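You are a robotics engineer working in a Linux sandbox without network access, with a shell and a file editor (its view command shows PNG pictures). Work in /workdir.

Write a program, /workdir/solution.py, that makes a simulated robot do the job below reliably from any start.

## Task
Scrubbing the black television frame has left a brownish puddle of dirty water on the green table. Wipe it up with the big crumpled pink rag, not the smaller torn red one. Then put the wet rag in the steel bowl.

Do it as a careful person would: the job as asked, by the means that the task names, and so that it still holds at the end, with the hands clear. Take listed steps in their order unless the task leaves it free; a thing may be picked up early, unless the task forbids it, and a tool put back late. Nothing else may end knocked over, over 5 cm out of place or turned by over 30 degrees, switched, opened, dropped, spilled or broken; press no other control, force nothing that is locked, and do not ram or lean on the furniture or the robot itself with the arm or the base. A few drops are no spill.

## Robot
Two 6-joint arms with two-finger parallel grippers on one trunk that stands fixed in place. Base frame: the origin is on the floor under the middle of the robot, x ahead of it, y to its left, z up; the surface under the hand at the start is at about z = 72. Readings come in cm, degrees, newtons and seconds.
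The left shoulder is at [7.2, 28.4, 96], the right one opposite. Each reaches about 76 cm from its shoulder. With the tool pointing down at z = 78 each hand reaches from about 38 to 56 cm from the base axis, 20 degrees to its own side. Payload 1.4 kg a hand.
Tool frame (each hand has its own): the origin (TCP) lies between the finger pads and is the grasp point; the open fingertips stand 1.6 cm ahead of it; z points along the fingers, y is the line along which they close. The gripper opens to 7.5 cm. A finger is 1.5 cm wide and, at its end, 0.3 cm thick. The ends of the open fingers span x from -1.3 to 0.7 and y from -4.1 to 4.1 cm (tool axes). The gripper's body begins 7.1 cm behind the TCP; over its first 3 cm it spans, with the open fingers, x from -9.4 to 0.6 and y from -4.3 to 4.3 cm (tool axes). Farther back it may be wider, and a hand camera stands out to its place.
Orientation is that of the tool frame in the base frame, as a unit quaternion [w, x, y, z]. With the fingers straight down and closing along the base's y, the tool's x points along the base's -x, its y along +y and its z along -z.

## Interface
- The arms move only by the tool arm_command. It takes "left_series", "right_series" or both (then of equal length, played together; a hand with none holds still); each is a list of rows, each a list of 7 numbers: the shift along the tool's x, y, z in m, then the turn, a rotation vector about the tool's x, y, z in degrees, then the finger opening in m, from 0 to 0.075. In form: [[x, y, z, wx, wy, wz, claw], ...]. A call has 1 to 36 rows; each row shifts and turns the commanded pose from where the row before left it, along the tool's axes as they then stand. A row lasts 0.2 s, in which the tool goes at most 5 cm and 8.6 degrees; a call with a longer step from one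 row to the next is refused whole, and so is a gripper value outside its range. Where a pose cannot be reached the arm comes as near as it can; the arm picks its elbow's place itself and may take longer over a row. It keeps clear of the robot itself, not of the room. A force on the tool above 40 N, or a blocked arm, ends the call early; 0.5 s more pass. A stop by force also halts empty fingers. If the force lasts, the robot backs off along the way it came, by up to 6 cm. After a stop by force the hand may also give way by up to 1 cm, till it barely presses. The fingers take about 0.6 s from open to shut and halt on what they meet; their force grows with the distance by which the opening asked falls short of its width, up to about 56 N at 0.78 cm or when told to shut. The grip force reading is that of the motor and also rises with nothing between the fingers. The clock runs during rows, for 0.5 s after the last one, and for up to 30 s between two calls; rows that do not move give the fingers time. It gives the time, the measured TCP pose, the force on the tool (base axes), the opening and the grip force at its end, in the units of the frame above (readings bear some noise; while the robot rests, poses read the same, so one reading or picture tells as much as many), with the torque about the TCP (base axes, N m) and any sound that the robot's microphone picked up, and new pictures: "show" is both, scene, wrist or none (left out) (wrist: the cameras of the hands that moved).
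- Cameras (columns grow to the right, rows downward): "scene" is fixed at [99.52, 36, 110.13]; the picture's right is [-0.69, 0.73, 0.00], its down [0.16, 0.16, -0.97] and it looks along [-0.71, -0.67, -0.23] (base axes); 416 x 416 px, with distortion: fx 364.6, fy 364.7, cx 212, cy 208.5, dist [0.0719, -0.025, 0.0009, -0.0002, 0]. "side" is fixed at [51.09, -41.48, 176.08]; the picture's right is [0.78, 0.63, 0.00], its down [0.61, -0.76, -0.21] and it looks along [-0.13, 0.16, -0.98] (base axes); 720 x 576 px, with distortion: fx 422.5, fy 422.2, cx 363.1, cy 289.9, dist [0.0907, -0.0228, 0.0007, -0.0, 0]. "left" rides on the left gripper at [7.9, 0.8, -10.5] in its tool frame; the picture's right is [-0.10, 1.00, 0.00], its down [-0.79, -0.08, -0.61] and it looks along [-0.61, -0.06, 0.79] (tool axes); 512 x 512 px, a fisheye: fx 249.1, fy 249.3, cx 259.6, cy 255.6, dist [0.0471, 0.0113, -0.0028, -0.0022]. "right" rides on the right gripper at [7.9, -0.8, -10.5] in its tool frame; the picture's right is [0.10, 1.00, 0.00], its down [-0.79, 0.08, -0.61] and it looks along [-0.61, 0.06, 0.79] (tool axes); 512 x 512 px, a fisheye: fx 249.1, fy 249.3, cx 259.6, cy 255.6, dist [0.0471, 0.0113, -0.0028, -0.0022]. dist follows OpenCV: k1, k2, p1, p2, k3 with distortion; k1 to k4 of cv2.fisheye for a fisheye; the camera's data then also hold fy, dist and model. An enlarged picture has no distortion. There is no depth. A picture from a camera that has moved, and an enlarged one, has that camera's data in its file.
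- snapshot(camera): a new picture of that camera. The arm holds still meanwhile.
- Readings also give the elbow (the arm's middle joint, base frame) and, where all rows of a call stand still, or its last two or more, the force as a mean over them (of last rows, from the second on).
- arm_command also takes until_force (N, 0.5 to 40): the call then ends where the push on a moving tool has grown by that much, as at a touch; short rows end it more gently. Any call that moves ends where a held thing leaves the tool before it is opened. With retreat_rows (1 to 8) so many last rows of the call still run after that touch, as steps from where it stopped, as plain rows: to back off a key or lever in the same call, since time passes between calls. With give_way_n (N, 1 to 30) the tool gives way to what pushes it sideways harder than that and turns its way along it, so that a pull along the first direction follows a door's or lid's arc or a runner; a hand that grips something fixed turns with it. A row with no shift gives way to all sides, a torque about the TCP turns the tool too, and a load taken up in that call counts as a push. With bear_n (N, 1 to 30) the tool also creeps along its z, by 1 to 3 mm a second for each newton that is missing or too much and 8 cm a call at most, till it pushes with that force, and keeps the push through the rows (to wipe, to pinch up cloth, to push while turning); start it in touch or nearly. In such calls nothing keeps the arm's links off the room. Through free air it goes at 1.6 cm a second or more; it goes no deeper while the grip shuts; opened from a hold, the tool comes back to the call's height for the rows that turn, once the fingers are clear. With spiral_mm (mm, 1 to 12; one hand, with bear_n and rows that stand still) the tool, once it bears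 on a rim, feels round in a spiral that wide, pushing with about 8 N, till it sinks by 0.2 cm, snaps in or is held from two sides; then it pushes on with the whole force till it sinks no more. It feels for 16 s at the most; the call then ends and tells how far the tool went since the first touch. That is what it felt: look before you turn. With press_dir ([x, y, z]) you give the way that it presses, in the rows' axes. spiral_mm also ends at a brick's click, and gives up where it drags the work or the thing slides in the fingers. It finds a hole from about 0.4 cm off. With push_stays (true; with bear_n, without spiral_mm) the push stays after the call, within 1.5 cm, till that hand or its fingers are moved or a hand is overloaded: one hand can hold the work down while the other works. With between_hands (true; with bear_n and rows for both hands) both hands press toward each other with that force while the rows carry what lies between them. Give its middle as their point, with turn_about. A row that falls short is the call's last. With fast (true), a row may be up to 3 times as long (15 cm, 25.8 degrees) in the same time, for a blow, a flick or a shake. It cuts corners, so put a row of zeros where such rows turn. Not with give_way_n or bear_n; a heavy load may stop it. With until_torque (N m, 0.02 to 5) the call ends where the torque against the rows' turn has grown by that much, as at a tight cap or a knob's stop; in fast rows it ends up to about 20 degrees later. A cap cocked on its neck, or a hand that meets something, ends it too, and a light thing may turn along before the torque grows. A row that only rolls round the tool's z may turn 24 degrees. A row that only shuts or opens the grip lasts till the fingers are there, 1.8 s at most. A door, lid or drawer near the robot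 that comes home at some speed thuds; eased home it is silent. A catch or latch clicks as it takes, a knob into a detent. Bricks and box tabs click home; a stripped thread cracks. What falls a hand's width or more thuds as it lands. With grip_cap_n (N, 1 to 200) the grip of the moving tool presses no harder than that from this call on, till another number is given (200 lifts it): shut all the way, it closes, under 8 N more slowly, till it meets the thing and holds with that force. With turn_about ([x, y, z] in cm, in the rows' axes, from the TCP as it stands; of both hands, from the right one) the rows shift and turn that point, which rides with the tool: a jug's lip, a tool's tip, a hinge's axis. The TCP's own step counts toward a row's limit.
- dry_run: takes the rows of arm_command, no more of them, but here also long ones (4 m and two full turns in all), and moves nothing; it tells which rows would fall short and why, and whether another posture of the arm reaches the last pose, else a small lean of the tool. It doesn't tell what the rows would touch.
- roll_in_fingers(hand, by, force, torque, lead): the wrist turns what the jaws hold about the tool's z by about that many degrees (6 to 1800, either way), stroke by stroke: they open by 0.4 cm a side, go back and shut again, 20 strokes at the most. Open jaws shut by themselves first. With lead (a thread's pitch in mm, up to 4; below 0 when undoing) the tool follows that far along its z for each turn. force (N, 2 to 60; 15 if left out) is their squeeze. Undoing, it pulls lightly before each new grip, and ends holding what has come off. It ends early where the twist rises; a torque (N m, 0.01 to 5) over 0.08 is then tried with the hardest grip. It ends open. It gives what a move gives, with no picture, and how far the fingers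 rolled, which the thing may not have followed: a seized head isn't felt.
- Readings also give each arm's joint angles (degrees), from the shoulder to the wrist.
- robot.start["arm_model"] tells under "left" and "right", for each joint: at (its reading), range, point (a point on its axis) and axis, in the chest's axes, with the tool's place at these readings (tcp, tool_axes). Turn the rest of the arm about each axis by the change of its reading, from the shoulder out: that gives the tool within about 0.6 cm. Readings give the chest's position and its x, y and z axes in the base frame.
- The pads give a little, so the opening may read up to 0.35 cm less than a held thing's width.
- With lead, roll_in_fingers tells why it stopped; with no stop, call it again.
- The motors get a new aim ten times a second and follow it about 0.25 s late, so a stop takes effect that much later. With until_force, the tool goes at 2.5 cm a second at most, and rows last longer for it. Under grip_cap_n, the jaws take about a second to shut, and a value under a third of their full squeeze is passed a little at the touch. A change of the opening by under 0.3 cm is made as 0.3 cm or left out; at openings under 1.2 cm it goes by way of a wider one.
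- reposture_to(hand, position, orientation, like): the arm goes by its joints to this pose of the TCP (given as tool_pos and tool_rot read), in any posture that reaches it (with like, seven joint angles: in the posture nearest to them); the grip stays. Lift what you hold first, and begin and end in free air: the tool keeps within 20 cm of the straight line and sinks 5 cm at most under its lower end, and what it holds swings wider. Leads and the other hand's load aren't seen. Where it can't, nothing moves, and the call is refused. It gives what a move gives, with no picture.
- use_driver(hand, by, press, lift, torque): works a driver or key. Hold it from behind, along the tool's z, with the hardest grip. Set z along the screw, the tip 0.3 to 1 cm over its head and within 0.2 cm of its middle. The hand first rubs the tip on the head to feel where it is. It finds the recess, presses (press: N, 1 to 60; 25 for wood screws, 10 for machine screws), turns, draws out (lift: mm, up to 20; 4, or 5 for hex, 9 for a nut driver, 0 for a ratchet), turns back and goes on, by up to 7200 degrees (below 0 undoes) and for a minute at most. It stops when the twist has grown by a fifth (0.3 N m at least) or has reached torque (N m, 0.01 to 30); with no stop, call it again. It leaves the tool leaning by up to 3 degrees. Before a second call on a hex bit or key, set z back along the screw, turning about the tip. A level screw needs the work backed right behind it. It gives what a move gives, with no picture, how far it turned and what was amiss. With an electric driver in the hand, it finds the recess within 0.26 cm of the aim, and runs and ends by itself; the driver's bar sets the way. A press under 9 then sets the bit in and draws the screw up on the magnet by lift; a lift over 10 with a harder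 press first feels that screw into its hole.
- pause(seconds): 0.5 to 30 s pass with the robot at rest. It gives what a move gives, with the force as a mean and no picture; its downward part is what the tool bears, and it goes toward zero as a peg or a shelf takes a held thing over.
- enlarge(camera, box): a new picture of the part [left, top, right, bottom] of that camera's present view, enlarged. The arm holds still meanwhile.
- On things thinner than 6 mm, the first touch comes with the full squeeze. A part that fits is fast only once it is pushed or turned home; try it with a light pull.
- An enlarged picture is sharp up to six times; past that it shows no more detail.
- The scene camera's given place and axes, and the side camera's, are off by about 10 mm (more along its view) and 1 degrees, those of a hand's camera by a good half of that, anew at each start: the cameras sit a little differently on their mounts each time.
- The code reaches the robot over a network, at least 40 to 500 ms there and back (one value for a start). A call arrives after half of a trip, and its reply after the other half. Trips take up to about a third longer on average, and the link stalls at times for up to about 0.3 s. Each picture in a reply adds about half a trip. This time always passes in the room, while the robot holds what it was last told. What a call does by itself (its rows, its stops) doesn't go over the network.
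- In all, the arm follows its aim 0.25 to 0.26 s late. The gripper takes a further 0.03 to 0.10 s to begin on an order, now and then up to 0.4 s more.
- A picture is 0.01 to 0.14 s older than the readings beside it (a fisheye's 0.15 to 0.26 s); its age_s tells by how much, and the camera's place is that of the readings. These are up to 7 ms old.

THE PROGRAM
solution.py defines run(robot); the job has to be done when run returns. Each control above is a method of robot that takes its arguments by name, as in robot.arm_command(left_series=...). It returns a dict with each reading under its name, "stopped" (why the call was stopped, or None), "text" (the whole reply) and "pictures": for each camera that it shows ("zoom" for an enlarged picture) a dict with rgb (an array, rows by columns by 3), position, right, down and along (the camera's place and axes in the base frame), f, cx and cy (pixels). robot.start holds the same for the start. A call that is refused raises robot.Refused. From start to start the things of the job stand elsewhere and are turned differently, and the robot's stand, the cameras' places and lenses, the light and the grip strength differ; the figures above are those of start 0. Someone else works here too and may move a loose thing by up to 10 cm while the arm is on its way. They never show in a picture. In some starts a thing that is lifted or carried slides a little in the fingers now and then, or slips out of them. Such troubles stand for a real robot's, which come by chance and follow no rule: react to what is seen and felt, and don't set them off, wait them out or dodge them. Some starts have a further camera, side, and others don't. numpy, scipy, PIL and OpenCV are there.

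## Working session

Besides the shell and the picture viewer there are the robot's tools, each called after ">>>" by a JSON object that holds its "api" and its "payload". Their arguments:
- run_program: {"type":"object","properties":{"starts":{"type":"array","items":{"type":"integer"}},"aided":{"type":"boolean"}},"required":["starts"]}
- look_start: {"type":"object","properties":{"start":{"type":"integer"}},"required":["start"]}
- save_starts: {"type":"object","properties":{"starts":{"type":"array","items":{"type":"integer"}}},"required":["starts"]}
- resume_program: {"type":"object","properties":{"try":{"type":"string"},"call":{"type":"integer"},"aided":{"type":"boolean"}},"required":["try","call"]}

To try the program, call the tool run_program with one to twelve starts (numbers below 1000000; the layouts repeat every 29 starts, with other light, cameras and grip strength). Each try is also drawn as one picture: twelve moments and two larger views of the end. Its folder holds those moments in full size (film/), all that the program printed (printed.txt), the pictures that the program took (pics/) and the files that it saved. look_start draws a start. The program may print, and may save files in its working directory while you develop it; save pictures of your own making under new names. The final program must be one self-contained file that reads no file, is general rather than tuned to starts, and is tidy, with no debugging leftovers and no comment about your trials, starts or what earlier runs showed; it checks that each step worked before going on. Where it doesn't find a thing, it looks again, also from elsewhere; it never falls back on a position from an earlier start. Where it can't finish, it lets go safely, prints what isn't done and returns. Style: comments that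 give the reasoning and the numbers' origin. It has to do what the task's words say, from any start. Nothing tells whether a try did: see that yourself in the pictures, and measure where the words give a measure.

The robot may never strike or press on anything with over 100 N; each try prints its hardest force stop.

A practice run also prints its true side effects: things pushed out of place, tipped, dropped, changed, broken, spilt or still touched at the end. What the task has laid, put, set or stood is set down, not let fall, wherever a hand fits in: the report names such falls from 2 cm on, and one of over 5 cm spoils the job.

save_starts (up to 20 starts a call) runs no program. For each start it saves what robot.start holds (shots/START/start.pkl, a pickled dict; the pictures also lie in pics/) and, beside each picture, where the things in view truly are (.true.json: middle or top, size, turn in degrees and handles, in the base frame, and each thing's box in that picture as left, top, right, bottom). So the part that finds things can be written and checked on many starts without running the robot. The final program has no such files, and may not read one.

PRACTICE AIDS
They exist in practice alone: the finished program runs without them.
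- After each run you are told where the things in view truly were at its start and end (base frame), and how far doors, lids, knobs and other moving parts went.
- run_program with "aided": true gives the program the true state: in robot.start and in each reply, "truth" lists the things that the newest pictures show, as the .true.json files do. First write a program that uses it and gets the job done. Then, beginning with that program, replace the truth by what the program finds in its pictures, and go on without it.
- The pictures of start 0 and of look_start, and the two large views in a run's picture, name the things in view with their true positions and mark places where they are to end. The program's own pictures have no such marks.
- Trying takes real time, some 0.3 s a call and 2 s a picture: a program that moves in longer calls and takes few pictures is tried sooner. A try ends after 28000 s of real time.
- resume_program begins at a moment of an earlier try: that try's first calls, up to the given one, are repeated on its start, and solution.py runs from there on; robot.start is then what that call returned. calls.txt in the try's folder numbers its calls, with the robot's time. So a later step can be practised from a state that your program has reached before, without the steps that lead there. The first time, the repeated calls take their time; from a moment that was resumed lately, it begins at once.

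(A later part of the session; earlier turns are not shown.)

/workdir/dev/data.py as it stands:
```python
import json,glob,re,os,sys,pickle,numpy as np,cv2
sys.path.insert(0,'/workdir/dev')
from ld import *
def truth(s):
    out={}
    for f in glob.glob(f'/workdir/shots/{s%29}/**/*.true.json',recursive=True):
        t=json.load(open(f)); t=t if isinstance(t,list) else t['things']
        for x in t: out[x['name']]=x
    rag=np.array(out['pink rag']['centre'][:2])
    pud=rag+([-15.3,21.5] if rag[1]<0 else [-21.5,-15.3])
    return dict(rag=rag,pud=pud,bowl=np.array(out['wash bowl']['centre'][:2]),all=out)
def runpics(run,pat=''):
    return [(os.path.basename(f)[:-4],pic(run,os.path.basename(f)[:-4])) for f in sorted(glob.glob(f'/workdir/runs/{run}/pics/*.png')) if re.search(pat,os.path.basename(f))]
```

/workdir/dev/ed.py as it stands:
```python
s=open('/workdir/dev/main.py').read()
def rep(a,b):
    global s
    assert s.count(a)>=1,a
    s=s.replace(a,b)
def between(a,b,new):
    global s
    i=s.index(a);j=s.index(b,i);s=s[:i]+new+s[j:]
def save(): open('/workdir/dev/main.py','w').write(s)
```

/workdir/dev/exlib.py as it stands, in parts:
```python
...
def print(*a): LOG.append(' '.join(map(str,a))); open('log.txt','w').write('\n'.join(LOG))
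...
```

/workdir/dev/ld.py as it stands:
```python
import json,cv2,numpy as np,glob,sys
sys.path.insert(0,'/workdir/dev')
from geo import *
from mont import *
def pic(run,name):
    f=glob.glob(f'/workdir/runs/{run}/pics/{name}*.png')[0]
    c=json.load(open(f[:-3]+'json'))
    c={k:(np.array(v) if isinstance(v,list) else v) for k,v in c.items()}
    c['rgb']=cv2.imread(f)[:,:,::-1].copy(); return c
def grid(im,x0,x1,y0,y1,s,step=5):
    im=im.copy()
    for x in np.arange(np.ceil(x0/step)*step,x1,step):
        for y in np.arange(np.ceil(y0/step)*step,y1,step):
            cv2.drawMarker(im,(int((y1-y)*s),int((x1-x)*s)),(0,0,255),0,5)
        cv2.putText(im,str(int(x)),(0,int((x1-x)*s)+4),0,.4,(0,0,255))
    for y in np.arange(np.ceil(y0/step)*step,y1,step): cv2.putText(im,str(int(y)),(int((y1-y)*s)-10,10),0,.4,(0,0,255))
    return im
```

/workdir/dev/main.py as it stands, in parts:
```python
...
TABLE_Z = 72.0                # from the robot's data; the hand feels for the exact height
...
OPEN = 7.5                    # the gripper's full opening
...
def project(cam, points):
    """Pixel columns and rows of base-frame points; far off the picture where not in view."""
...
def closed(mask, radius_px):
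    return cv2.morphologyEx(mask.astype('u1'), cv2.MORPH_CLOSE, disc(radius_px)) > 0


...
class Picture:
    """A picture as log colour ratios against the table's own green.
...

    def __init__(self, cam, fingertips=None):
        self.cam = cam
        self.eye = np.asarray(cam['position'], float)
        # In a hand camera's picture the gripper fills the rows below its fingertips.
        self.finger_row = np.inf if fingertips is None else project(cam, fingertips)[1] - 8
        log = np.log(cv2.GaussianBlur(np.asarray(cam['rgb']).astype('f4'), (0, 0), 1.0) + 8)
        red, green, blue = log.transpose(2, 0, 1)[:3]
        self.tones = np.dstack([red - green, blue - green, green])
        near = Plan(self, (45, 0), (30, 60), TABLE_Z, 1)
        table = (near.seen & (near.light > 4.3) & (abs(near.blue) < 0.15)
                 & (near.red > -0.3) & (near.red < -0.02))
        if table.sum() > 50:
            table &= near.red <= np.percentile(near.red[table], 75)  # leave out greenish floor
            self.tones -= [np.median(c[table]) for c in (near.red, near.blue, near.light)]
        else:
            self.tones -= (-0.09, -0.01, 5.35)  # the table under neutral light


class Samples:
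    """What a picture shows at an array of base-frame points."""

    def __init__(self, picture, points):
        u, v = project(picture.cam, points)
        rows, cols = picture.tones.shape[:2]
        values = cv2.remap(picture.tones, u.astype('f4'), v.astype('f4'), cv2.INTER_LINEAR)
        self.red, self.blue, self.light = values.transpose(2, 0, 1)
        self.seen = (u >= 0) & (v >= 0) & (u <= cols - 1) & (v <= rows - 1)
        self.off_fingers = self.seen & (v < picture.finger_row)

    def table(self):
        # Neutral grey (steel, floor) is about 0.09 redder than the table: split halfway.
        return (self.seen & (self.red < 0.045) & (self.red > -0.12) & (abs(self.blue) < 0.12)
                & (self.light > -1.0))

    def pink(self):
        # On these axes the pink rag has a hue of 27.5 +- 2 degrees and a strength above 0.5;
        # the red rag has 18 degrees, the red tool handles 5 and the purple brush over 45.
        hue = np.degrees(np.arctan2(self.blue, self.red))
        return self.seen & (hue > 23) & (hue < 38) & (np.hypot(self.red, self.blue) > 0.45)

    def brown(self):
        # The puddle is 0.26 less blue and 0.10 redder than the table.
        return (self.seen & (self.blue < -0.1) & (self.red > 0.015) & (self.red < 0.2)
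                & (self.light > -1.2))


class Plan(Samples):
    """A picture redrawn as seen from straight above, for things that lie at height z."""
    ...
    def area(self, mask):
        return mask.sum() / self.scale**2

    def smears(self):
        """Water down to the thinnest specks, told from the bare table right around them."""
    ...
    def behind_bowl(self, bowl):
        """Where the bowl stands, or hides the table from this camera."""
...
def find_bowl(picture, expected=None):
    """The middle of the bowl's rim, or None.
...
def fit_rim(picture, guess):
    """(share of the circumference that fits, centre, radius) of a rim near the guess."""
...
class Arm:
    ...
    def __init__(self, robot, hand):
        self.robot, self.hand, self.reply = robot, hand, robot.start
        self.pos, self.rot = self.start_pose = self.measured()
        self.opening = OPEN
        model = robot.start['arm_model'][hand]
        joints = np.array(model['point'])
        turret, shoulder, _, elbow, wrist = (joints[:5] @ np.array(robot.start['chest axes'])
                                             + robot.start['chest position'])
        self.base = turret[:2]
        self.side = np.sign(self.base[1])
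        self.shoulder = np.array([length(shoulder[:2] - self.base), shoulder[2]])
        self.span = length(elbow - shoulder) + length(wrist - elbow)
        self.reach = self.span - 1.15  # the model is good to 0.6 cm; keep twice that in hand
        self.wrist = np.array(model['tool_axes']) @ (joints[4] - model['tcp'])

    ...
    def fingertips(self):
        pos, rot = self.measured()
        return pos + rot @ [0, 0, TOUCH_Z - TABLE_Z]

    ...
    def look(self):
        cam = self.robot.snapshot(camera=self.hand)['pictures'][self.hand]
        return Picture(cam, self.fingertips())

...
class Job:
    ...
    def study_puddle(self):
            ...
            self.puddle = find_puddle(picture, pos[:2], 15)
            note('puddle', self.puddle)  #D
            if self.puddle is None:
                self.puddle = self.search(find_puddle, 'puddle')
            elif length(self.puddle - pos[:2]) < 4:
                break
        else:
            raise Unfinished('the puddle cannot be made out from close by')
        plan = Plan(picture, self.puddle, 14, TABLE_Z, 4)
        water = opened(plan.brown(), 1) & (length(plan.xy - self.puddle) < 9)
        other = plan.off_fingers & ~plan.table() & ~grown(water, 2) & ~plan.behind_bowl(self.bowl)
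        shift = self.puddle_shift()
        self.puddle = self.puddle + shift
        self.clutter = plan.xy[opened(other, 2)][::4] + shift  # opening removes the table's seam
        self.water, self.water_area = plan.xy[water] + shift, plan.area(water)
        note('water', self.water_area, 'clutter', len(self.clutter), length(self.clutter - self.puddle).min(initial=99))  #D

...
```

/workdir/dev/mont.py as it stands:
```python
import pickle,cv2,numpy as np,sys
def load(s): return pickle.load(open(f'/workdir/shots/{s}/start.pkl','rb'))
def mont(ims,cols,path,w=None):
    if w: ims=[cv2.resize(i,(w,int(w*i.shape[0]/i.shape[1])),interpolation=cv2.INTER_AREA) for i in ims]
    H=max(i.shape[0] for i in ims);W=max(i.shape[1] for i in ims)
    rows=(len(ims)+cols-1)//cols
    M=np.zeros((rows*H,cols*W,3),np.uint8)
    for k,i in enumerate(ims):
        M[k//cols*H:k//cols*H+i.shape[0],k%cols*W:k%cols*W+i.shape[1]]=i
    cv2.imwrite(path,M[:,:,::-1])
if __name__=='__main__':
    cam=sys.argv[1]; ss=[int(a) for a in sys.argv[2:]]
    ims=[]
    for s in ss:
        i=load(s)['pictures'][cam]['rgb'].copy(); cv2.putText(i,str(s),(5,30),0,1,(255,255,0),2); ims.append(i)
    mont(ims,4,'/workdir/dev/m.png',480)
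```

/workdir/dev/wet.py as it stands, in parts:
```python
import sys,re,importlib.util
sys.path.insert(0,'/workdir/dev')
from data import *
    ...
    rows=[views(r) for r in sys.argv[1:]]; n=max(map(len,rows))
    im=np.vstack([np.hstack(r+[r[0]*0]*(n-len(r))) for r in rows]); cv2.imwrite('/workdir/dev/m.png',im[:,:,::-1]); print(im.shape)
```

```bash
cd /workdir && cat dev/wet.py | head -40; python3 - <<'EOF'
import sys
sys.path.insert(0,'/workdir/dev')
from data import *
ims=[]
for run in ('012_start165','012_start158'):
    P=runpics(run,'right'); 
    for i in (2,3,7,len(P)-6,len(P)-3,len(P)-1):
        im=np.ascontiguousarray(P[i][1]['rgb']).copy(); cv2.putText(im,run[-3:]+' '+P[i][0],(5,25),0,.8,(255,255,0),2); ims.append(im[:360])
mont(ims,4,'/workdir/dev/m.png',400)
EOF
```

```text
import sys,re,importlib.util
sys.path.insert(0,'/workdir/dev')
from data import *
from mont import mont
sp=importlib.util.spec_from_file_location('m','/workdir/dev/main.py');M=importlib.util.module_from_spec(sp);sp.loader.exec_module(M)
def nums(s): return [float(x) for x in re.findall(r'-?\d+\.?\d*',s)]
def views(run,half=13,sc=7):
    L=open(f'/workdir/runs/{run}/log.txt').read().split('\n')
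    pud=np.array(nums([l for l in L if l.startswith('puddle')][-1].replace('None','')) or nums([l for l in L if l.startswith('puddle')][-2]))
    vs=nums([l for l in L if l.startswith('view shift')][0]); look=np.array(vs[:3]); shift=np.array(vs[3:])
    W=[np.array(nums(l)[:2]) for l in L if l.startswith('wipe at')][1::2]
    ins=[np.array(nums(l)[:3]) for l in L if l.startswith('inspect')]
    out=[];k=0
    for n,c in runpics(run):
        if n.startswith('000'): continue
        p=np.array(c['position'])
        if 'along' not in c or p[2]<98 or p[2]>111: continue
        if min(np.linalg.norm(p[:2]-q[:2]) for q in ins+[look])>12.5: continue
        if min(np.linalg.norm(p[:2]-q[:2]) for q in W)<12.5 : continue
        ax=[m+np.arange(-half,half,1/sc) for m in pud+shift]
        xy=np.dstack(np.meshgrid(*ax,indexing='ij'))
        u,v=M.project(c,M.at_height(xy,72))
        im=cv2.remap(np.ascontiguousarray(c['rgb']),u.astype('f4'),v.astype('f4'),cv2.INTER_LINEAR)
        if k<len(W):
            q=((W[k]-pud+half)*sc).astype(int); cv2.circle(im,(int(q[1]),int(q[0])),int(2.5*sc),(255,0,0),1)
        k+=1
        im=im[::-1,::-1].copy()
        cv2.putText(im,run[9:]+' '+n[:3],(3,14),0,.5,(0,0,255),1); out.append(im)
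    return out
if __name__=='__main__':
    rows=[views(r) for r in sys.argv[1:]]; n=max(map(len,rows))
    im=np.vstack([np.hstack(r+[r[0]*0]*(n-len(r))) for r in rows]); cv2.imwrite('/workdir/dev/m.png',im[:,:,::-1]); print(im.shape)
```

View /workdir/dev/m.png

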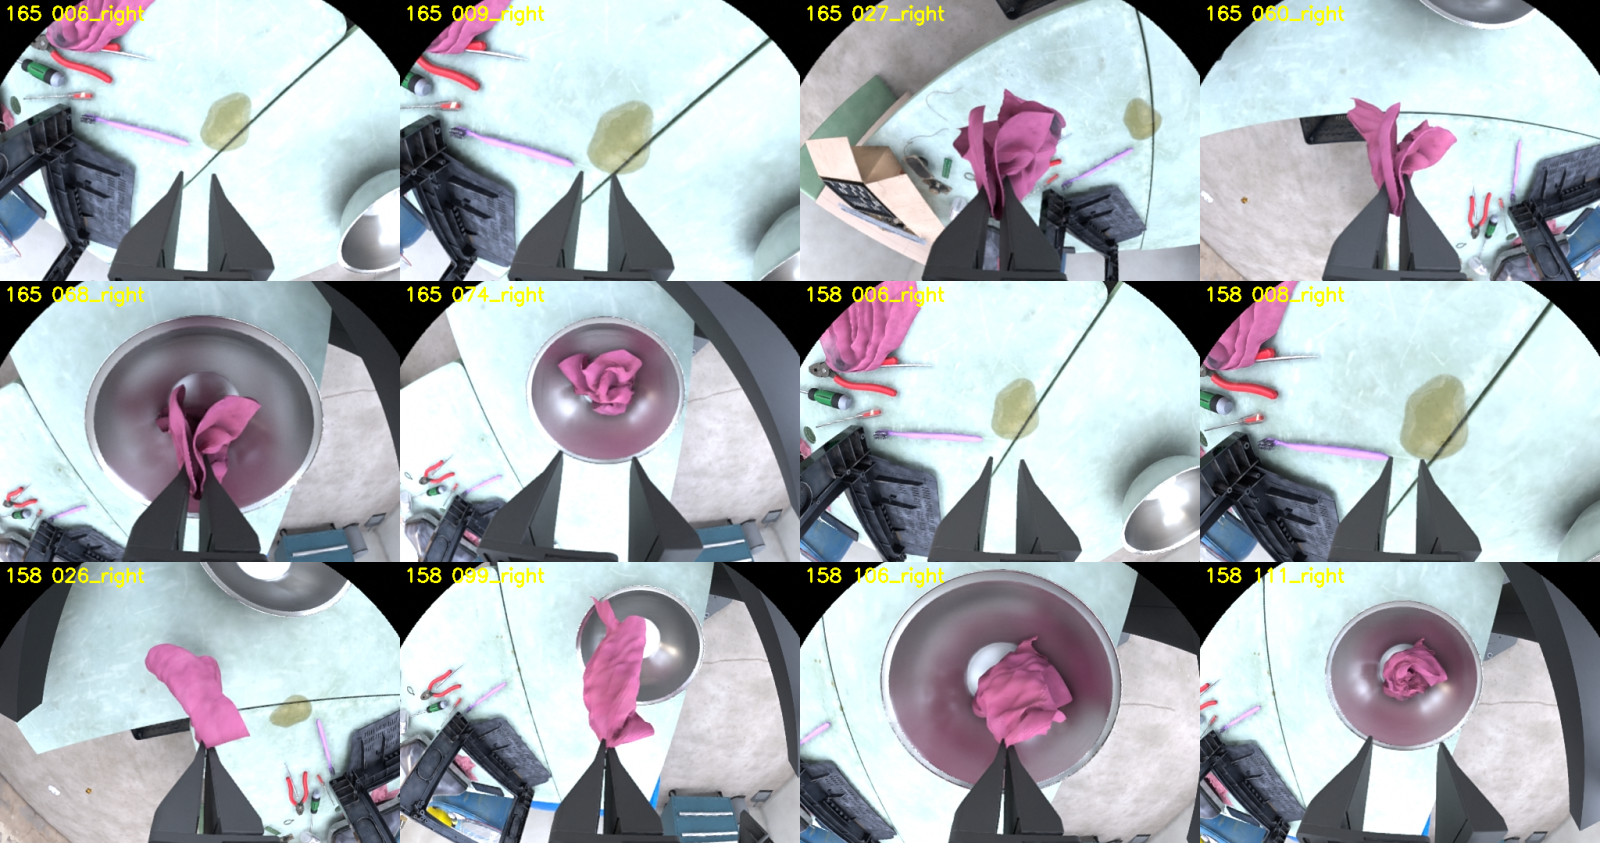

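```bash
cd /workdir/dev && cp main.py main_v4.py && python3 - <<'EOF'
from ed import *
between("    def __init__(self, cam, fingertips=None):","class Samples:",'''    def __init__(self, cam, fingertips=None, tint=None):
        """`tint` is the table's red/green and blue/green in this camera, where known."""
        self.cam = cam
        self.eye = np.asarray(cam['position'], float)
        # In a hand camera's picture the gripper fills the rows below its fingertips.
        self.finger_row = np.inf if fingertips is None else project(cam, fingertips)[1] - 8
        rgb = cv2.GaussianBlur(np.asarray(cam['rgb']).astype('f4'), (0, 0), 1.0)
        red, green, blue = np.log(rgb + 8).transpose(2, 0, 1)[:3]
        self.tones = np.dstack([red - green, blue - green, green])
        near = Plan(self, (45, 0), (30, 60), TABLE_Z, 1)
        table = near.seen & (near.light > 4.3) & (near.red > -0.3)
        if tint is None:
            table &= (near.red < -0.02) & (abs(near.blue) < 0.15)
        else:  # steel and floor are 0.09 redder, the robot's stand 0.1 bluer
            table &= (near.red < tint[0] + 0.045) & (abs(near.blue - tint[1]) < 0.05)
        reference = (*((-0.09, -0.01) if tint is None else tint), 5.35)  # in neutral light
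        if table.sum() > 50:
            table &= near.red <= np.percentile(near.red[table], 75)  # leave out greenish floor
            reference = [np.median(c[table]) for c in (near.red, near.blue, near.light)]
        self.tint = reference[:2]
        self.tones -= reference
        # Overexposed table loses its tint; it is the one thing whose green clips before its red.
        self.tones[(rgb[..., 1] > 252) & (rgb[..., 0] < 248), :2] = 0


''')
rep("        return Picture(cam, self.fingertips())","        return Picture(cam, self.fingertips(), self.tint)")
rep("""        self.opening = OPEN
        model =""","""        self.opening = OPEN
        self.tint = None  # the table's colour in this hand's camera
        model =""")
rep("""        plan = Plan(picture, self.puddle, 14, TABLE_Z, 4)
        water =""","""        arm.tint = picture.tint  # here the table fills the view; over the bowl it may not
        plan = Plan(picture, self.puddle, 14, TABLE_Z, 4)
        water =""")
save()
EOF
cd /workdir && cat > dev/cmp.py <<'EOF'
import sys,importlib.util,os
sys.path.insert(0,'/workdir/dev')
from data import *
from scipy.spatial.transform import Rotation as Rot
os.chdir('/tmp/mock')
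def mod(f):
    sp=importlib.util.spec_from_file_location('m','/workdir/dev/'+f);M=importlib.util.module_from_spec(sp);sp.loader.exec_module(M);M.note=lambda *a:None;return M
O,N=mod('main_v4.py'),mod('main.py')
out=[]
for d in sorted(sum((glob.glob('/workdir/runs/'+p) for p in sys.argv[2:]),[])):
    run=os.path.basename(d);T=truth(int(run.split('start')[1]));P=runpics(run,'left|right')
    hand=max(('left','right'),key=lambda h:sum(h in n for n,_ in P));P=[x for x in P if hand in x[0]][:36]
    tint=N.Picture(P[2][1]).tint
    for n,c in P[2:]:
        r=[run,n,np.array(c['position'])]
        for M,pic_ in((O,O.Picture(c)),(N,N.Picture(c,None,tint))):
            sh,ce,ra=M.fit_rim(pic_,T['bowl']); e=np.nan if not sh else np.linalg.norm(pic_.eye[:2]+(ce-pic_.eye[:2])*10/ra-T['bowl'])
            pl=M.Plan(pic_,T['pud'],15,72,8);near=np.linalg.norm(pl.xy-T['pud'],axis=2);sp=pl.smears()&~pl.behind_bowl(T['bowl'])&(near<14)
            r.append((sh,e,ra or np.nan,M.closed(pl.table()|sp,4)[near<10].mean(),pl.area(sp)))
        out.append(r)
pickle.dump(out,open(sys.argv[1],'wb'))
EOF
(timeout 570 python3 dev/cmp.py /tmp/c1.pkl '012_*' & timeout 570 python3 dev/cmp.py /tmp/c2.pkl '011_*' '009_start116' '009_start98' '009_start117' '009_start119' & wait)
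cat > /tmp/y.py <<'EOF'
import pickle,numpy as np
R=pickle.load(open('/tmp/c1.pkl','rb'))+pickle.load(open('/tmp/c2.pkl','rb'));print(len(R))
o=np.array([r[3] for r in R]);n=np.array([r[4] for r in R])
for nm,a in(('old',o),('new',n)): print(nm,'found',(a[:,0]>.25).sum(),'bad radius',((a[:,0]>.25)&(abs(a[:,2]-10)>1.2)).sum(),'err>5',((a[:,0]>.3)&(a[:,1]>5)).sum())
for r in R:
    a,b=np.array(r[3]),np.array(r[4])
    if (abs(a[0]-b[0])>.1 and max(a[0],b[0])>.25) or abs(a[3]-b[3])>.04 or abs(a[4]-b[4])>max(.5,.15*a[4]): print(r[0],r[1],np.round(r[2]),np.round(a,2),np.round(b,2))
EOF
python3 /tmp/y.py
```

```text
648
old found 415 bad radius 46 err>5 0
new found 423 bad radius 45 err>5 1
012_start138 084_left [21. 16. 94.] [0.33 2.05 9.28 0.3  0.  ] [0.6  1.72 9.93 0.3  0.  ]
012_start138 092_left [21. 17. 94.] [0.32 2.07 9.29 0.3  0.  ] [ 0.61  1.78 10.01  0.3   0.  ]
012_start138 095_left [ 22.  16. 111.] [0.24 2.62 9.44 0.45 0.  ] [ 0.5   2.68 10.03  0.45  0.  ]
012_start138 100_left [21. 17. 94.] [0.32 4.   8.68 0.3  0.  ] [0.6  1.76 9.93 0.3  0.  ]
012_start138 103_left [ 22.  15. 111.] [0.2  2.82 9.92 0.44 0.  ] [ 0.52  2.76 10.01  0.44  0.  ]
012_start138 112_left [21. 17. 94.] [0.31 4.17 8.65 0.3  0.  ] [0.61 1.75 9.98 0.3  0.  ]
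012_start138 116_left [ 22.  15. 111.] [0.21 2.69 9.8  0.44 0.  ] [0.5  2.71 9.99 0.44 0.  ]
012_start156 068_right [ 38. -28.  95.] [0.26 0.41 9.3  0.42 0.  ] [0.36 0.9  8.58 0.44 0.  ]
012_start158 042_right [ 34. -27. 105.] [ 0.2   2.4  11.75  0.7  40.31] [ 0.21  2.48 12.07  0.85 42.16]
012_start158 047_right [ 53. -35.  97.] [0.12 9.98 8.37 0.44 6.95] [0.23 3.07 8.8  0.34 8.36]
012_start158 058_right [ 34. -21. 105.] [ 0.29  2.55 10.99  0.51 20.83] [ 0.3   2.64 10.83  0.77 23.8 ]
012_start158 077_right [ 34. -27. 105.] [ 0.21  2.59 10.74  0.77  8.2 ] [ 0.23  2.5  10.97  0.95  9.7 ]
012_start158 091_right [ 34. -27. 105.] [ 0.2   2.56 10.69  0.29  0.  ] [ 0.22  2.74 10.47  0.55  0.83]
012_start158 097_right [ 34. -26. 112.] [0.13 7.55 8.31 0.98 0.  ] [ 0.41  2.62 10.54  0.98  0.08]
012_start158 104_right [ 28. -10. 102.] [ 0.6   3.82 10.07  0.88  0.  ] [0.57 3.35 9.85 0.54 0.  ]
012_start158 111_right [ 27. -11. 104.] [0.63 3.46 9.63 0.83 0.12] [ 0.59  3.71 10.15  0.88  0.38]
012_start165 042_right [ 45. -45. 102.] [0.    nan  nan 0.8  2.44] [0.    nan  nan 0.86 1.31]
012_start165 044_right [ 54. -31. 105.] [0.31 1.04 9.36 0.71 2.83] [0.2  1.51 9.19 0.72 2.84]
012_start165 060_right [ 33. -29. 104.] [0.2  0.91 9.7  0.77 0.  ] [0.23 0.92 9.72 0.94 0.  ]
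012_start165 071_right [ 23. -20.  86.] [0.29 1.48 8.41 0.63 0.  ] [0.28 1.56 8.16 0.95 0.  ]
012_start165 074_right [ 23. -20. 104.] [0.81 0.95 9.62 0.62 0.  ] [0.84 1.   9.66 0.77 0.  ]
009_start116 084_right [ 26. -15.  86.] [0.    nan  nan 0.   0.11] [ 0.43  0.76 10.16  0.    0.  ]
009_start117 008_right [ 41. -28.  89.] [ 0.26  1.48 10.05  0.71 38.91] [ 0.26  1.62 10.1   0.79 39.  ]
009_start117 025_right [ 40. -43. 104.] [ 0.     nan   nan  0.55 39.12] [ 0.     nan   nan  0.62 39.58]
009_start117 039_right [ 40. -43. 104.] [ 0.     nan   nan  0.5  14.94] [ 0.     nan   nan  0.57 15.47]
009_start117 059_right [ 49. -44. 104.] [0.13 2.45 9.09 0.43 3.72] [0.    nan  nan 0.53 3.92]
009_start117 061_right [ 43. -27. 104.] [0.43 1.38 9.67 0.44 0.41] [0.44 1.33 9.7  0.51 0.41]
009_start117 077_right [ 40. -43. 105.] [ 0.23  3.89 10.63  0.64  0.7 ] [ 0.29  2.37 10.08  0.69  0.7 ]
009_start117 080_right [ 49. -44. 103.] [ 0.26  6.17 11.46  0.85  1.31] [ 0.29  2.65 10.27  0.9   1.31]
009_start98 076_right [ 34. -14.  87.] [ 0.27  1.36 10.83  0.34  0.  ] [ 0.33  1.48 11.45  0.21  0.  ]
011_start100 089_right [ 28. -10. 102.] [ 0.77  3.29 10.22  0.79  0.48] [ 0.77  3.29 10.22  0.92  0.45]
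011_start120 086_right [32. -9. 87.] [0.32 2.01 8.31 0.26 0.  ] [0.43 1.21 9.21 0.22 0.  ]
```

```bash
cd /workdir && cat > dev/cmp2.py <<'EOF'
import sys,importlib.util,os
sys.path.insert(0,'/workdir/dev')
from data import *
from scipy.spatial.transform import Rotation as Rot
os.chdir('/tmp/mock')
def mod(f):
    sp=importlib.util.spec_from_file_location('m','/workdir/dev/'+f);M=importlib.util.module_from_spec(sp);sp.loader.exec_module(M);M.note=lambda *a:None;return M
N=mod('main.py')
for d in sorted(sum((glob.glob('/workdir/runs/'+p) for p in sys.argv[1:]),[])):
    run=os.path.basename(d);T=truth(int(run.split('start')[1]));P=runpics(run,'left|right')
    hand=max(('left','right'),key=lambda h:sum(h in n for n,_ in P));P=[x for x in P if hand in x[0]]
    if len(P)<12 or run=='012_start144': continue
    tint=N.Picture(P[2][1]).tint; b=T['bowl']; s=run
    for n,c in P[-5:]:
        p=N.find_bowl(N.Picture(c,None,tint),b)
        s+=f" | z{c['position'][2]:.0f} "+('None' if p is None else f"{np.linalg.norm(p-b):.1f}"); b=b if p is None else p
    print(s,'| err',np.round(np.linalg.norm(b-T['bowl']),1))
EOF
(timeout 570 python3 dev/cmp2.py '012_*' '010_*' > /tmp/a.txt & timeout 570 python3 dev/cmp2.py '011_*' '009_*' > /tmp/b.txt & wait); cat /tmp/a.txt /tmp/b.txt
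```

```text
010_start100 | z111 4.0 | z102 0.9 | z93 0.7 | z87 2.0 | z104 2.5 | err 3.2
010_start101 | z111 1.7 | z102 0.4 | z94 0.3 | z87 0.1 | z104 0.3 | err 1.4
010_start107 | z111 1.0 | z102 0.3 | z94 0.3 | z87 0.2 | z104 0.6 | err 1.1
010_start109 | z111 3.8 | z102 0.8 | z94 0.6 | z87 1.4 | z104 1.7 | err 3.1
010_start120 | z111 2.0 | z102 0.4 | z94 0.3 | z87 0.1 | z104 0.3 | err 1.5
010_start121 | z110 2.1 | z102 0.6 | z94 0.8 | z87 1.5 | z104 2.4 | err 1.9
010_start122 | z111 1.0 | z102 0.1 | z94 0.3 | z87 0.2 | z104 0.6 | err 1.0
010_start123 | z110 0.5 | z101 0.3 | z93 0.2 | z87 0.2 | z104 0.5 | err 0.3
010_start124 | z110 1.4 | z102 0.4 | z93 0.3 | z87 0.1 | z105 0.4 | err 1.3
010_start125 | z111 2.9 | z102 0.9 | z94 0.6 | z87 0.2 | z104 0.9 | err 2.2
010_start126 | z110 0.6 | z102 0.3 | z94 0.2 | z87 0.0 | z104 0.2 | err 0.7
010_start128 | z102 1.4 | z91 None | z103 0.2 | z91 None | z102 0.2 | err 1.4
012_start130 | z111 2.7 | z102 0.7 | z94 0.5 | z87 0.3 | z104 0.6 | err 2.1
012_start135 | z110 1.0 | z101 0.4 | z93 0.2 | z86 0.0 | z104 0.0 | err 0.8
012_start138 | z111 2.8 | z101 0.7 | z93 0.6 | z86 0.3 | z104 1.1 | err 2.4
012_start141 | z110 2.6 | z101 0.5 | z93 0.3 | z86 0.2 | z104 0.6 | err 2.3
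012_start143 | z111 0.7 | z102 0.5 | z94 0.3 | z87 0.4 | z104 0.7 | err 0.5
012_start147 | z110 2.0 | z102 0.4 | z93 0.6 | z87 None | z104 0.6 | err 1.8
012_start156 | z110 3.6 | z101 1.0 | z93 1.0 | z86 1.0 | z104 2.6 | err 3.0
012_start158 | z110 4.2 | z102 1.0 | z94 0.6 | z87 2.2 | z104 2.4 | err 3.7
012_start160 | z110 2.4 | z101 0.6 | z93 0.4 | z86 0.2 | z104 0.6 | err 1.8
012_start165 | z110 1.3 | z101 0.1 | z93 0.3 | z86 1.0 | z104 1.2 | err 1.0
012_start171 | z110 1.0 | z102 0.1 | z93 0.1 | z86 0.2 | z104 0.3 | err 1.0
009_start100 | z110 3.6 | z102 1.1 | z94 1.0 | z87 1.3 | z104 2.2 | err 2.6
009_start101 | z111 1.7 | z102 0.4 | z94 0.3 | z87 None | z104 0.3 | err 1.3
009_start102 | z110 3.1 | z101 0.7 | z93 0.4 | z86 0.1 | z104 0.4 | err 2.5
009_start104 | z111 1.1 | z102 0.2 | z94 0.1 | z87 0.1 | z104 0.2 | err 0.8
009_start107 | z111 1.2 | z102 0.3 | z94 0.3 | z87 0.2 | z104 0.6 | err 1.1
009_start109 | z111 3.8 | z102 0.9 | z94 0.5 | z87 1.4 | z104 1.7 | err 3.2
009_start113 | z110 0.7 | z101 0.3 | z94 0.2 | z87 0.1 | z104 0.2 | err 0.7
009_start116 | z110 0.9 | z101 0.3 | z93 0.2 | z86 0.1 | z104 0.2 | err 0.7
009_start117 | z109 2.0 | z101 0.5 | z94 0.3 | z87 None | z103 0.4 | err 1.6
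009_start119 | z110 1.5 | z102 0.2 | z94 0.4 | z87 0.4 | z104 0.9 | err 1.4
009_start89 | z110 0.9 | z102 0.5 | z94 0.5 | z87 0.5 | z104 1.1 | err 0.6
009_start98 | z110 3.6 | z102 1.4 | z94 1.1 | z87 1.0 | z104 2.9 | err 2.8
011_start100 | z110 4.0 | z102 0.8 | z93 0.6 | z87 2.3 | z104 2.8 | err 3.1
011_start107 | z110 1.1 | z101 0.3 | z93 0.3 | z86 0.3 | z104 0.6 | err 1.0
011_start120 | z110 1.8 | z102 0.3 | z94 0.2 | z87 0.2 | z104 0.3 | err 1.6
011_start128 | z111 1.1 | z102 0.4 | z94 0.4 | z87 1.1 | z104 1.6 | err 0.8
011_start131 | z110 1.7 | z101 0.5 | z93 0.4 | z86 None | z104 0.5 | err 1.3
011_start132 | z110 1.0 | z101 0.3 | z93 0.2 | z86 0.2 | z103 0.5 | err 0.8
011_start134 | z110 0.6 | z101 0.3 | z93 0.1 | z86 0.1 | z104 0.1 | err 0.3
011_start137 | z111 1.1 | z102 0.5 | z94 0.3 | z87 0.5 | z104 0.6 | err 1.0
011_start139 | z110 1.8 | z101 0.4 | z93 0.4 | z87 0.0 | z104 0.4 | err 1.3
011_start140 | z110 1.5 | z102 0.3 | z94 0.2 | z87 0.3 | z104 0.5 | err 1.2
011_start142 | z110 0.9 | z101 0.1 | z94 0.2 | z86 0.2 | z104 0.3 | err 0.8
011_start55 | z110 0.5 | z101 0.2 | z93 0.1 | z86 0.1 | z104 0.2 | err 0.5
```

```bash
cd /workdir && cat > dev/hold.py <<'EOF'
import sys,importlib.util,os
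sys.path.insert(0,'/workdir/dev')
from data import *
from scipy.spatial.transform import Rotation as Rot
os.chdir('/tmp/mock')
sp=importlib.util.spec_from_file_location('m','/workdir/dev/main.py');M=importlib.util.module_from_spec(sp);sp.loader.exec_module(M)
S=load(0);mount={}
ax=lambda c:np.array([c['right'],c['down'],c['along']]).T
for h in('left','right'):
    R=Rot.from_quat(np.roll(S[h+'_tool_rot'],-1)).as_matrix();c=S['pictures'][h];A=ax(c)
    mount[h]=(A.T@(np.array(S[h+'_tool_pos'])-c['position']),A.T@R)
out=[]
for d in sorted(sum((glob.glob('/workdir/runs/'+p) for p in sys.argv[2:]),[])):
    run=os.path.basename(d);P=runpics(run,'left|right')
    hand=max(('left','right'),key=lambda h:sum(h in n for n,_ in P));P=[x for x in P if hand in x[0]][:30]
    for i,(n,c) in enumerate(P):
        A=ax(c);p=c['position']+A@mount[hand][0];R=A@mount[hand][1]
        if p[2]<92.8 or i==0: continue
        pic_=M.Picture(c);tip=p+R@[0,0,1.6];r=[]
        for w,z0,z1 in((1.5,.5,2.5),(2,.5,5),(2.5,1,6),(2.5,2,7)):
            b=np.array([[tip+y*R[:,1]-[0,0,z] for y in np.linspace(-w,w,11)] for z in np.linspace(z0,z1,9)])
            r.append(M.Samples(pic_,b).pink().mean())
        out.append((run,n,i,len(P),r))
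pickle.dump(out,open(sys.argv[1],'wb'))
EOF
(timeout 570 python3 dev/hold.py /tmp/h1.pkl '012_*' '010_*' & timeout 570 python3 dev/hold.py /tmp/h2.pkl '011_*' '009_*' & wait)
cat > /tmp/y.py <<'EOF'
import pickle,numpy as np
R=pickle.load(open('/tmp/h1.pkl','rb'))+pickle.load(open('/tmp/h2.pkl','rb'));print(len(R))
R=[r for r in R if max(r[4])>0]
for k in range(4):
    print(k,[(r[0][-3:],r[1][:3],'first' if r[2]==1 else 'last' if r[2]==r[3]-1 else '',round(r[4][k],2)) for r in sorted(R,key=lambda r:r[4][k])[:22]])
EOF
python3 /tmp/y.py
```

```text
593
0 [('100', '097', 'last', np.float64(0.0)), ('109', '090', 'last', np.float64(0.0)), ('121', '004', 'first', np.float64(0.0)), ('122', '004', 'first', np.float64(0.0)), ('123', '074', 'last', np.float64(0.0)), ('124', '075', 'last', np.float64(0.0)), ('125', '087', 'last', np.float64(0.0)), ('141', '073', 'last', np.float64(0.0)), ('144', '004', 'first', np.float64(0.0)), ('147', '126', 'last', np.float64(0.0)), ('156', '004', 'first', np.float64(0.0)), ('160', '102', 'last', np.float64(0.0)), ('102', '075', 'last', np.float64(0.0)), ('104', '003', 'first', np.float64(0.0)), ('113', '004', 'first', np.float64(0.0)), ('113', '087', 'last', np.float64(0.0)), ('117', '097', 'last', np.float64(0.0)), ('119', '004', 'first', np.float64(0.0)), ('119', '081', 'last', np.float64(0.0)), ('t89', '095', 'last', np.float64(0.0)), ('t98', '004', 'first', np.float64(0.0)), ('t98', '079', 'last', np.float64(0.0))]
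1 [('123', '074', 'last', np.float64(0.0)), ('124', '075', 'last', np.float64(0.0)), ('141', '073', 'last', np.float64(0.0)), ('160', '102', 'last', np.float64(0.0)), ('113', '087', 'last', np.float64(0.0)), ('117', '097', 'last', np.float64(0.0)), ('119', '081', 'last', np.float64(0.0)), ('t89', '095', 'last', np.float64(0.0)), ('100', '098', 'last', np.float64(0.0)), ('128', '089', 'last', np.float64(0.0)), ('131', '075', 'last', np.float64(0.0)), ('139', '110', 'last', np.float64(0.0)), ('142', '091', 'last', np.float64(0.0)), ('t98', '079', 'last', np.float64(0.01)), ('132', '103', 'last', np.float64(0.01)), ('104', '003', 'first', np.float64(0.02)), ('121', '084', 'last', np.float64(0.04)), ('165', '074', 'last', np.float64(0.04)), ('102', '075', 'last', np.float64(0.05)), ('t89', '004', 'first', np.float64(0.05)), ('120', '090', 'last', np.float64(0.05)), ('137', '003', 'first', np.float64(0.05))]
2 [('124', '075', 'last', np.float64(0.0)), ('113', '087', 'last', np.float64(0.0)), ('117', '097', 'last', np.float64(0.0)), ('119', '081', 'last', np.float64(0.0)), ('100', '098', 'last', np.float64(0.0)), ('128', '089', 'last', np.float64(0.0)), ('131', '075', 'last', np.float64(0.0)), ('142', '091', 'last', np.float64(0.0)), ('123', '074', 'last', np.float64(0.01)), ('141', '073', 'last', np.float64(0.01)), ('t98', '079', 'last', np.float64(0.01)), ('121', '084', 'last', np.float64(0.02)), ('160', '102', 'last', np.float64(0.03)), ('165', '074', 'last', np.float64(0.03)), ('139', '110', 'last', np.float64(0.03)), ('t89', '095', 'last', np.float64(0.04)), ('104', '003', 'first', np.float64(0.05)), ('158', '003', 'first', np.float64(0.06)), ('100', '004', 'first', np.float64(0.07)), ('120', '090', 'last', np.float64(0.07)), ('107', '004', 'first', np.float64(0.08)), ('147',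 '004', 'first', np.float64(0.08))]
3 [('100', '098', 'last', np.float64(0.01)), ('100', '004', 'first', np.float64(0.02)), ('158', '003', 'first', np.float64(0.02)), ('100', '004', 'first', np.float64(0.02)), ('117', '097', 'last', np.float64(0.02)), ('119', '081', 'last', np.float64(0.02)), ('t98', '079', 'last', np.float64(0.02)), ('100', '004', 'first', np.float64(0.02)), ('128', '089', 'last', np.float64(0.02)), ('142', '091', 'last', np.float64(0.02)), ('121', '084', 'last', np.float64(0.03)), ('165', '074', 'last', np.float64(0.03)), ('104', '003', 'first', np.float64(0.03)), ('t89', '004', 'first', np.float64(0.03)), ('137', '003', 'first', np.float64(0.03)), ('147', '004', 'first', np.float64(0.04)), ('113', '087', 'last', np.float64(0.04)), ('123', '074', 'last', np.float64(0.05)), ('124', '075', 'last', np.float64(0.05)), ('130', '004', 'first', np.float64(0.05)), ('141', '073', 'last', np.float64(0.07)), ('131', '075', 'last', np.float64(0.07))]
```

```bash
cd /workdir && cat > /tmp/y.py <<'EOF'
import pickle,numpy as np
R=pickle.load(open('/tmp/h1.pkl','rb'))+pickle.load(open('/tmp/h2.pkl','rb'))
H=[r for r in R if max(r[4])>0 and 1<r[2]<r[3]-1 and r[0]!='010_start128' and not (r[0]=='012_start144' and r[1]>'027')]
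E=[r for r in R if r[2]==1 or (r[2]==r[3]-1 and r[3]<30)]
for k in range(4):
    print(k,'held, lowest',[(r[0][-3:],r[1][:3],float(round(r[4][k],2))) for r in sorted(H,key=lambda r:r[4][k])[:6]])
    print(k,'empty, highest',[float(round(r[4][k],2)) for r in sorted(E,key=lambda r:-r[4][k])[:14]],'median',np.median([r[4][k] for r in E]).round(2))
EOF
python3 /tmp/y.py; grep -n "def look_holding" -A 13 dev/main.py; grep -n "def finish" -A 16 dev/main.py; diff dev/main.py dev/main_v4.py | wc -l
```

```text
0 held, lowest [('144', '026', 0.19), ('171', '057', 0.19), ('119', '067', 0.26), ('130', '109', 0.33), ('130', '104', 0.35), ('130', '113', 0.37)]
0 empty, highest [0.57, 0.55, 0.48, 0.36, 0.35, 0.34, 0.14, 0.12, 0.12, 0.12, 0.12, 0.11, 0.1, 0.1] median 0.0
1 held, lowest [('137', '082', 0.25), ('137', '080', 0.33), ('130', '104', 0.37), ('147', '066', 0.39), ('100', '085', 0.39), ('137', '074', 0.39)]
1 empty, highest [0.35, 0.35, 0.33, 0.23, 0.23, 0.22, 0.22, 0.21, 0.2, 0.2, 0.2, 0.2, 0.19, 0.17] median 0.07
2 held, lowest [('147', '098', 0.29), ('137', '082', 0.3), ('137', '080', 0.32), ('100', '085', 0.34), ('130', '104', 0.36), ('130', '113', 0.36)]
2 empty, highest [0.28, 0.28, 0.28, 0.28, 0.27, 0.27, 0.26, 0.25, 0.24, 0.23, 0.23, 0.22, 0.19, 0.18] median 0.09
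3 held, lowest [('107', '083', 0.27), ('147', '098', 0.27), ('137', '082', 0.3), ('147', '066', 0.31), ('100', '085', 0.32), ('137', '080', 0.32)]
3 empty, highest [0.42, 0.39, 0.37, 0.35, 0.26, 0.26, 0.26, 0.25, 0.23, 0.23, 0.23, 0.22, 0.22, 0.19] median 0.1
619:    def look_holding(self):
620-        """A picture from the raised hand, which also tells whether the rag hangs from it."""
621-        picture = self.arm.look()
622-        sideways = self.arm.rot[:, 1]
623-        below = np.array([[self.arm.fingertips() + y * sideways - [0, 0, z]
624-                           for y in np.linspace(-1.5, 1.5, 7)] for z in np.linspace(0.5, 2.5, 5)])
625-        self.holding = Samples(picture, below).pink().mean() > 0.25
626-        note('holding', float(Samples(picture, below).pink().mean()))  #D
627-        if not self.holding:
628-            self.rag = self.arm.pos[:2].copy()  # if it slipped out, it lies about here
629-        return picture
630-
631-    def track_bowl(self, picture):
632-        """Someone may shift the bowl at any time. Gives the shift, or None if it is not seen."""
1105:    def finish(self):
1106-        """Set down whatever is still held, and draw the hand back."""
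1107-        arm = self.arm
1108-        if arm is None:
1109-            return
1110-        if arm.opening == 0:
1111-            arm.rise(CARRY_Z)
1112-            for pos, rot in self.lookouts():
1113-                if pos[2] < OVER_RIM_Z:  # these lie over free table
1114-                    self.carry(pos, rot)
1115-                    break
1116-            arm.move(at_height(arm.pos, TOUCH_Z + 2))
1117-            arm.grip(5)
1118-        arm.rise(CARRY_Z)
1119-        arm.to_post()
1120-
1121-
39
```

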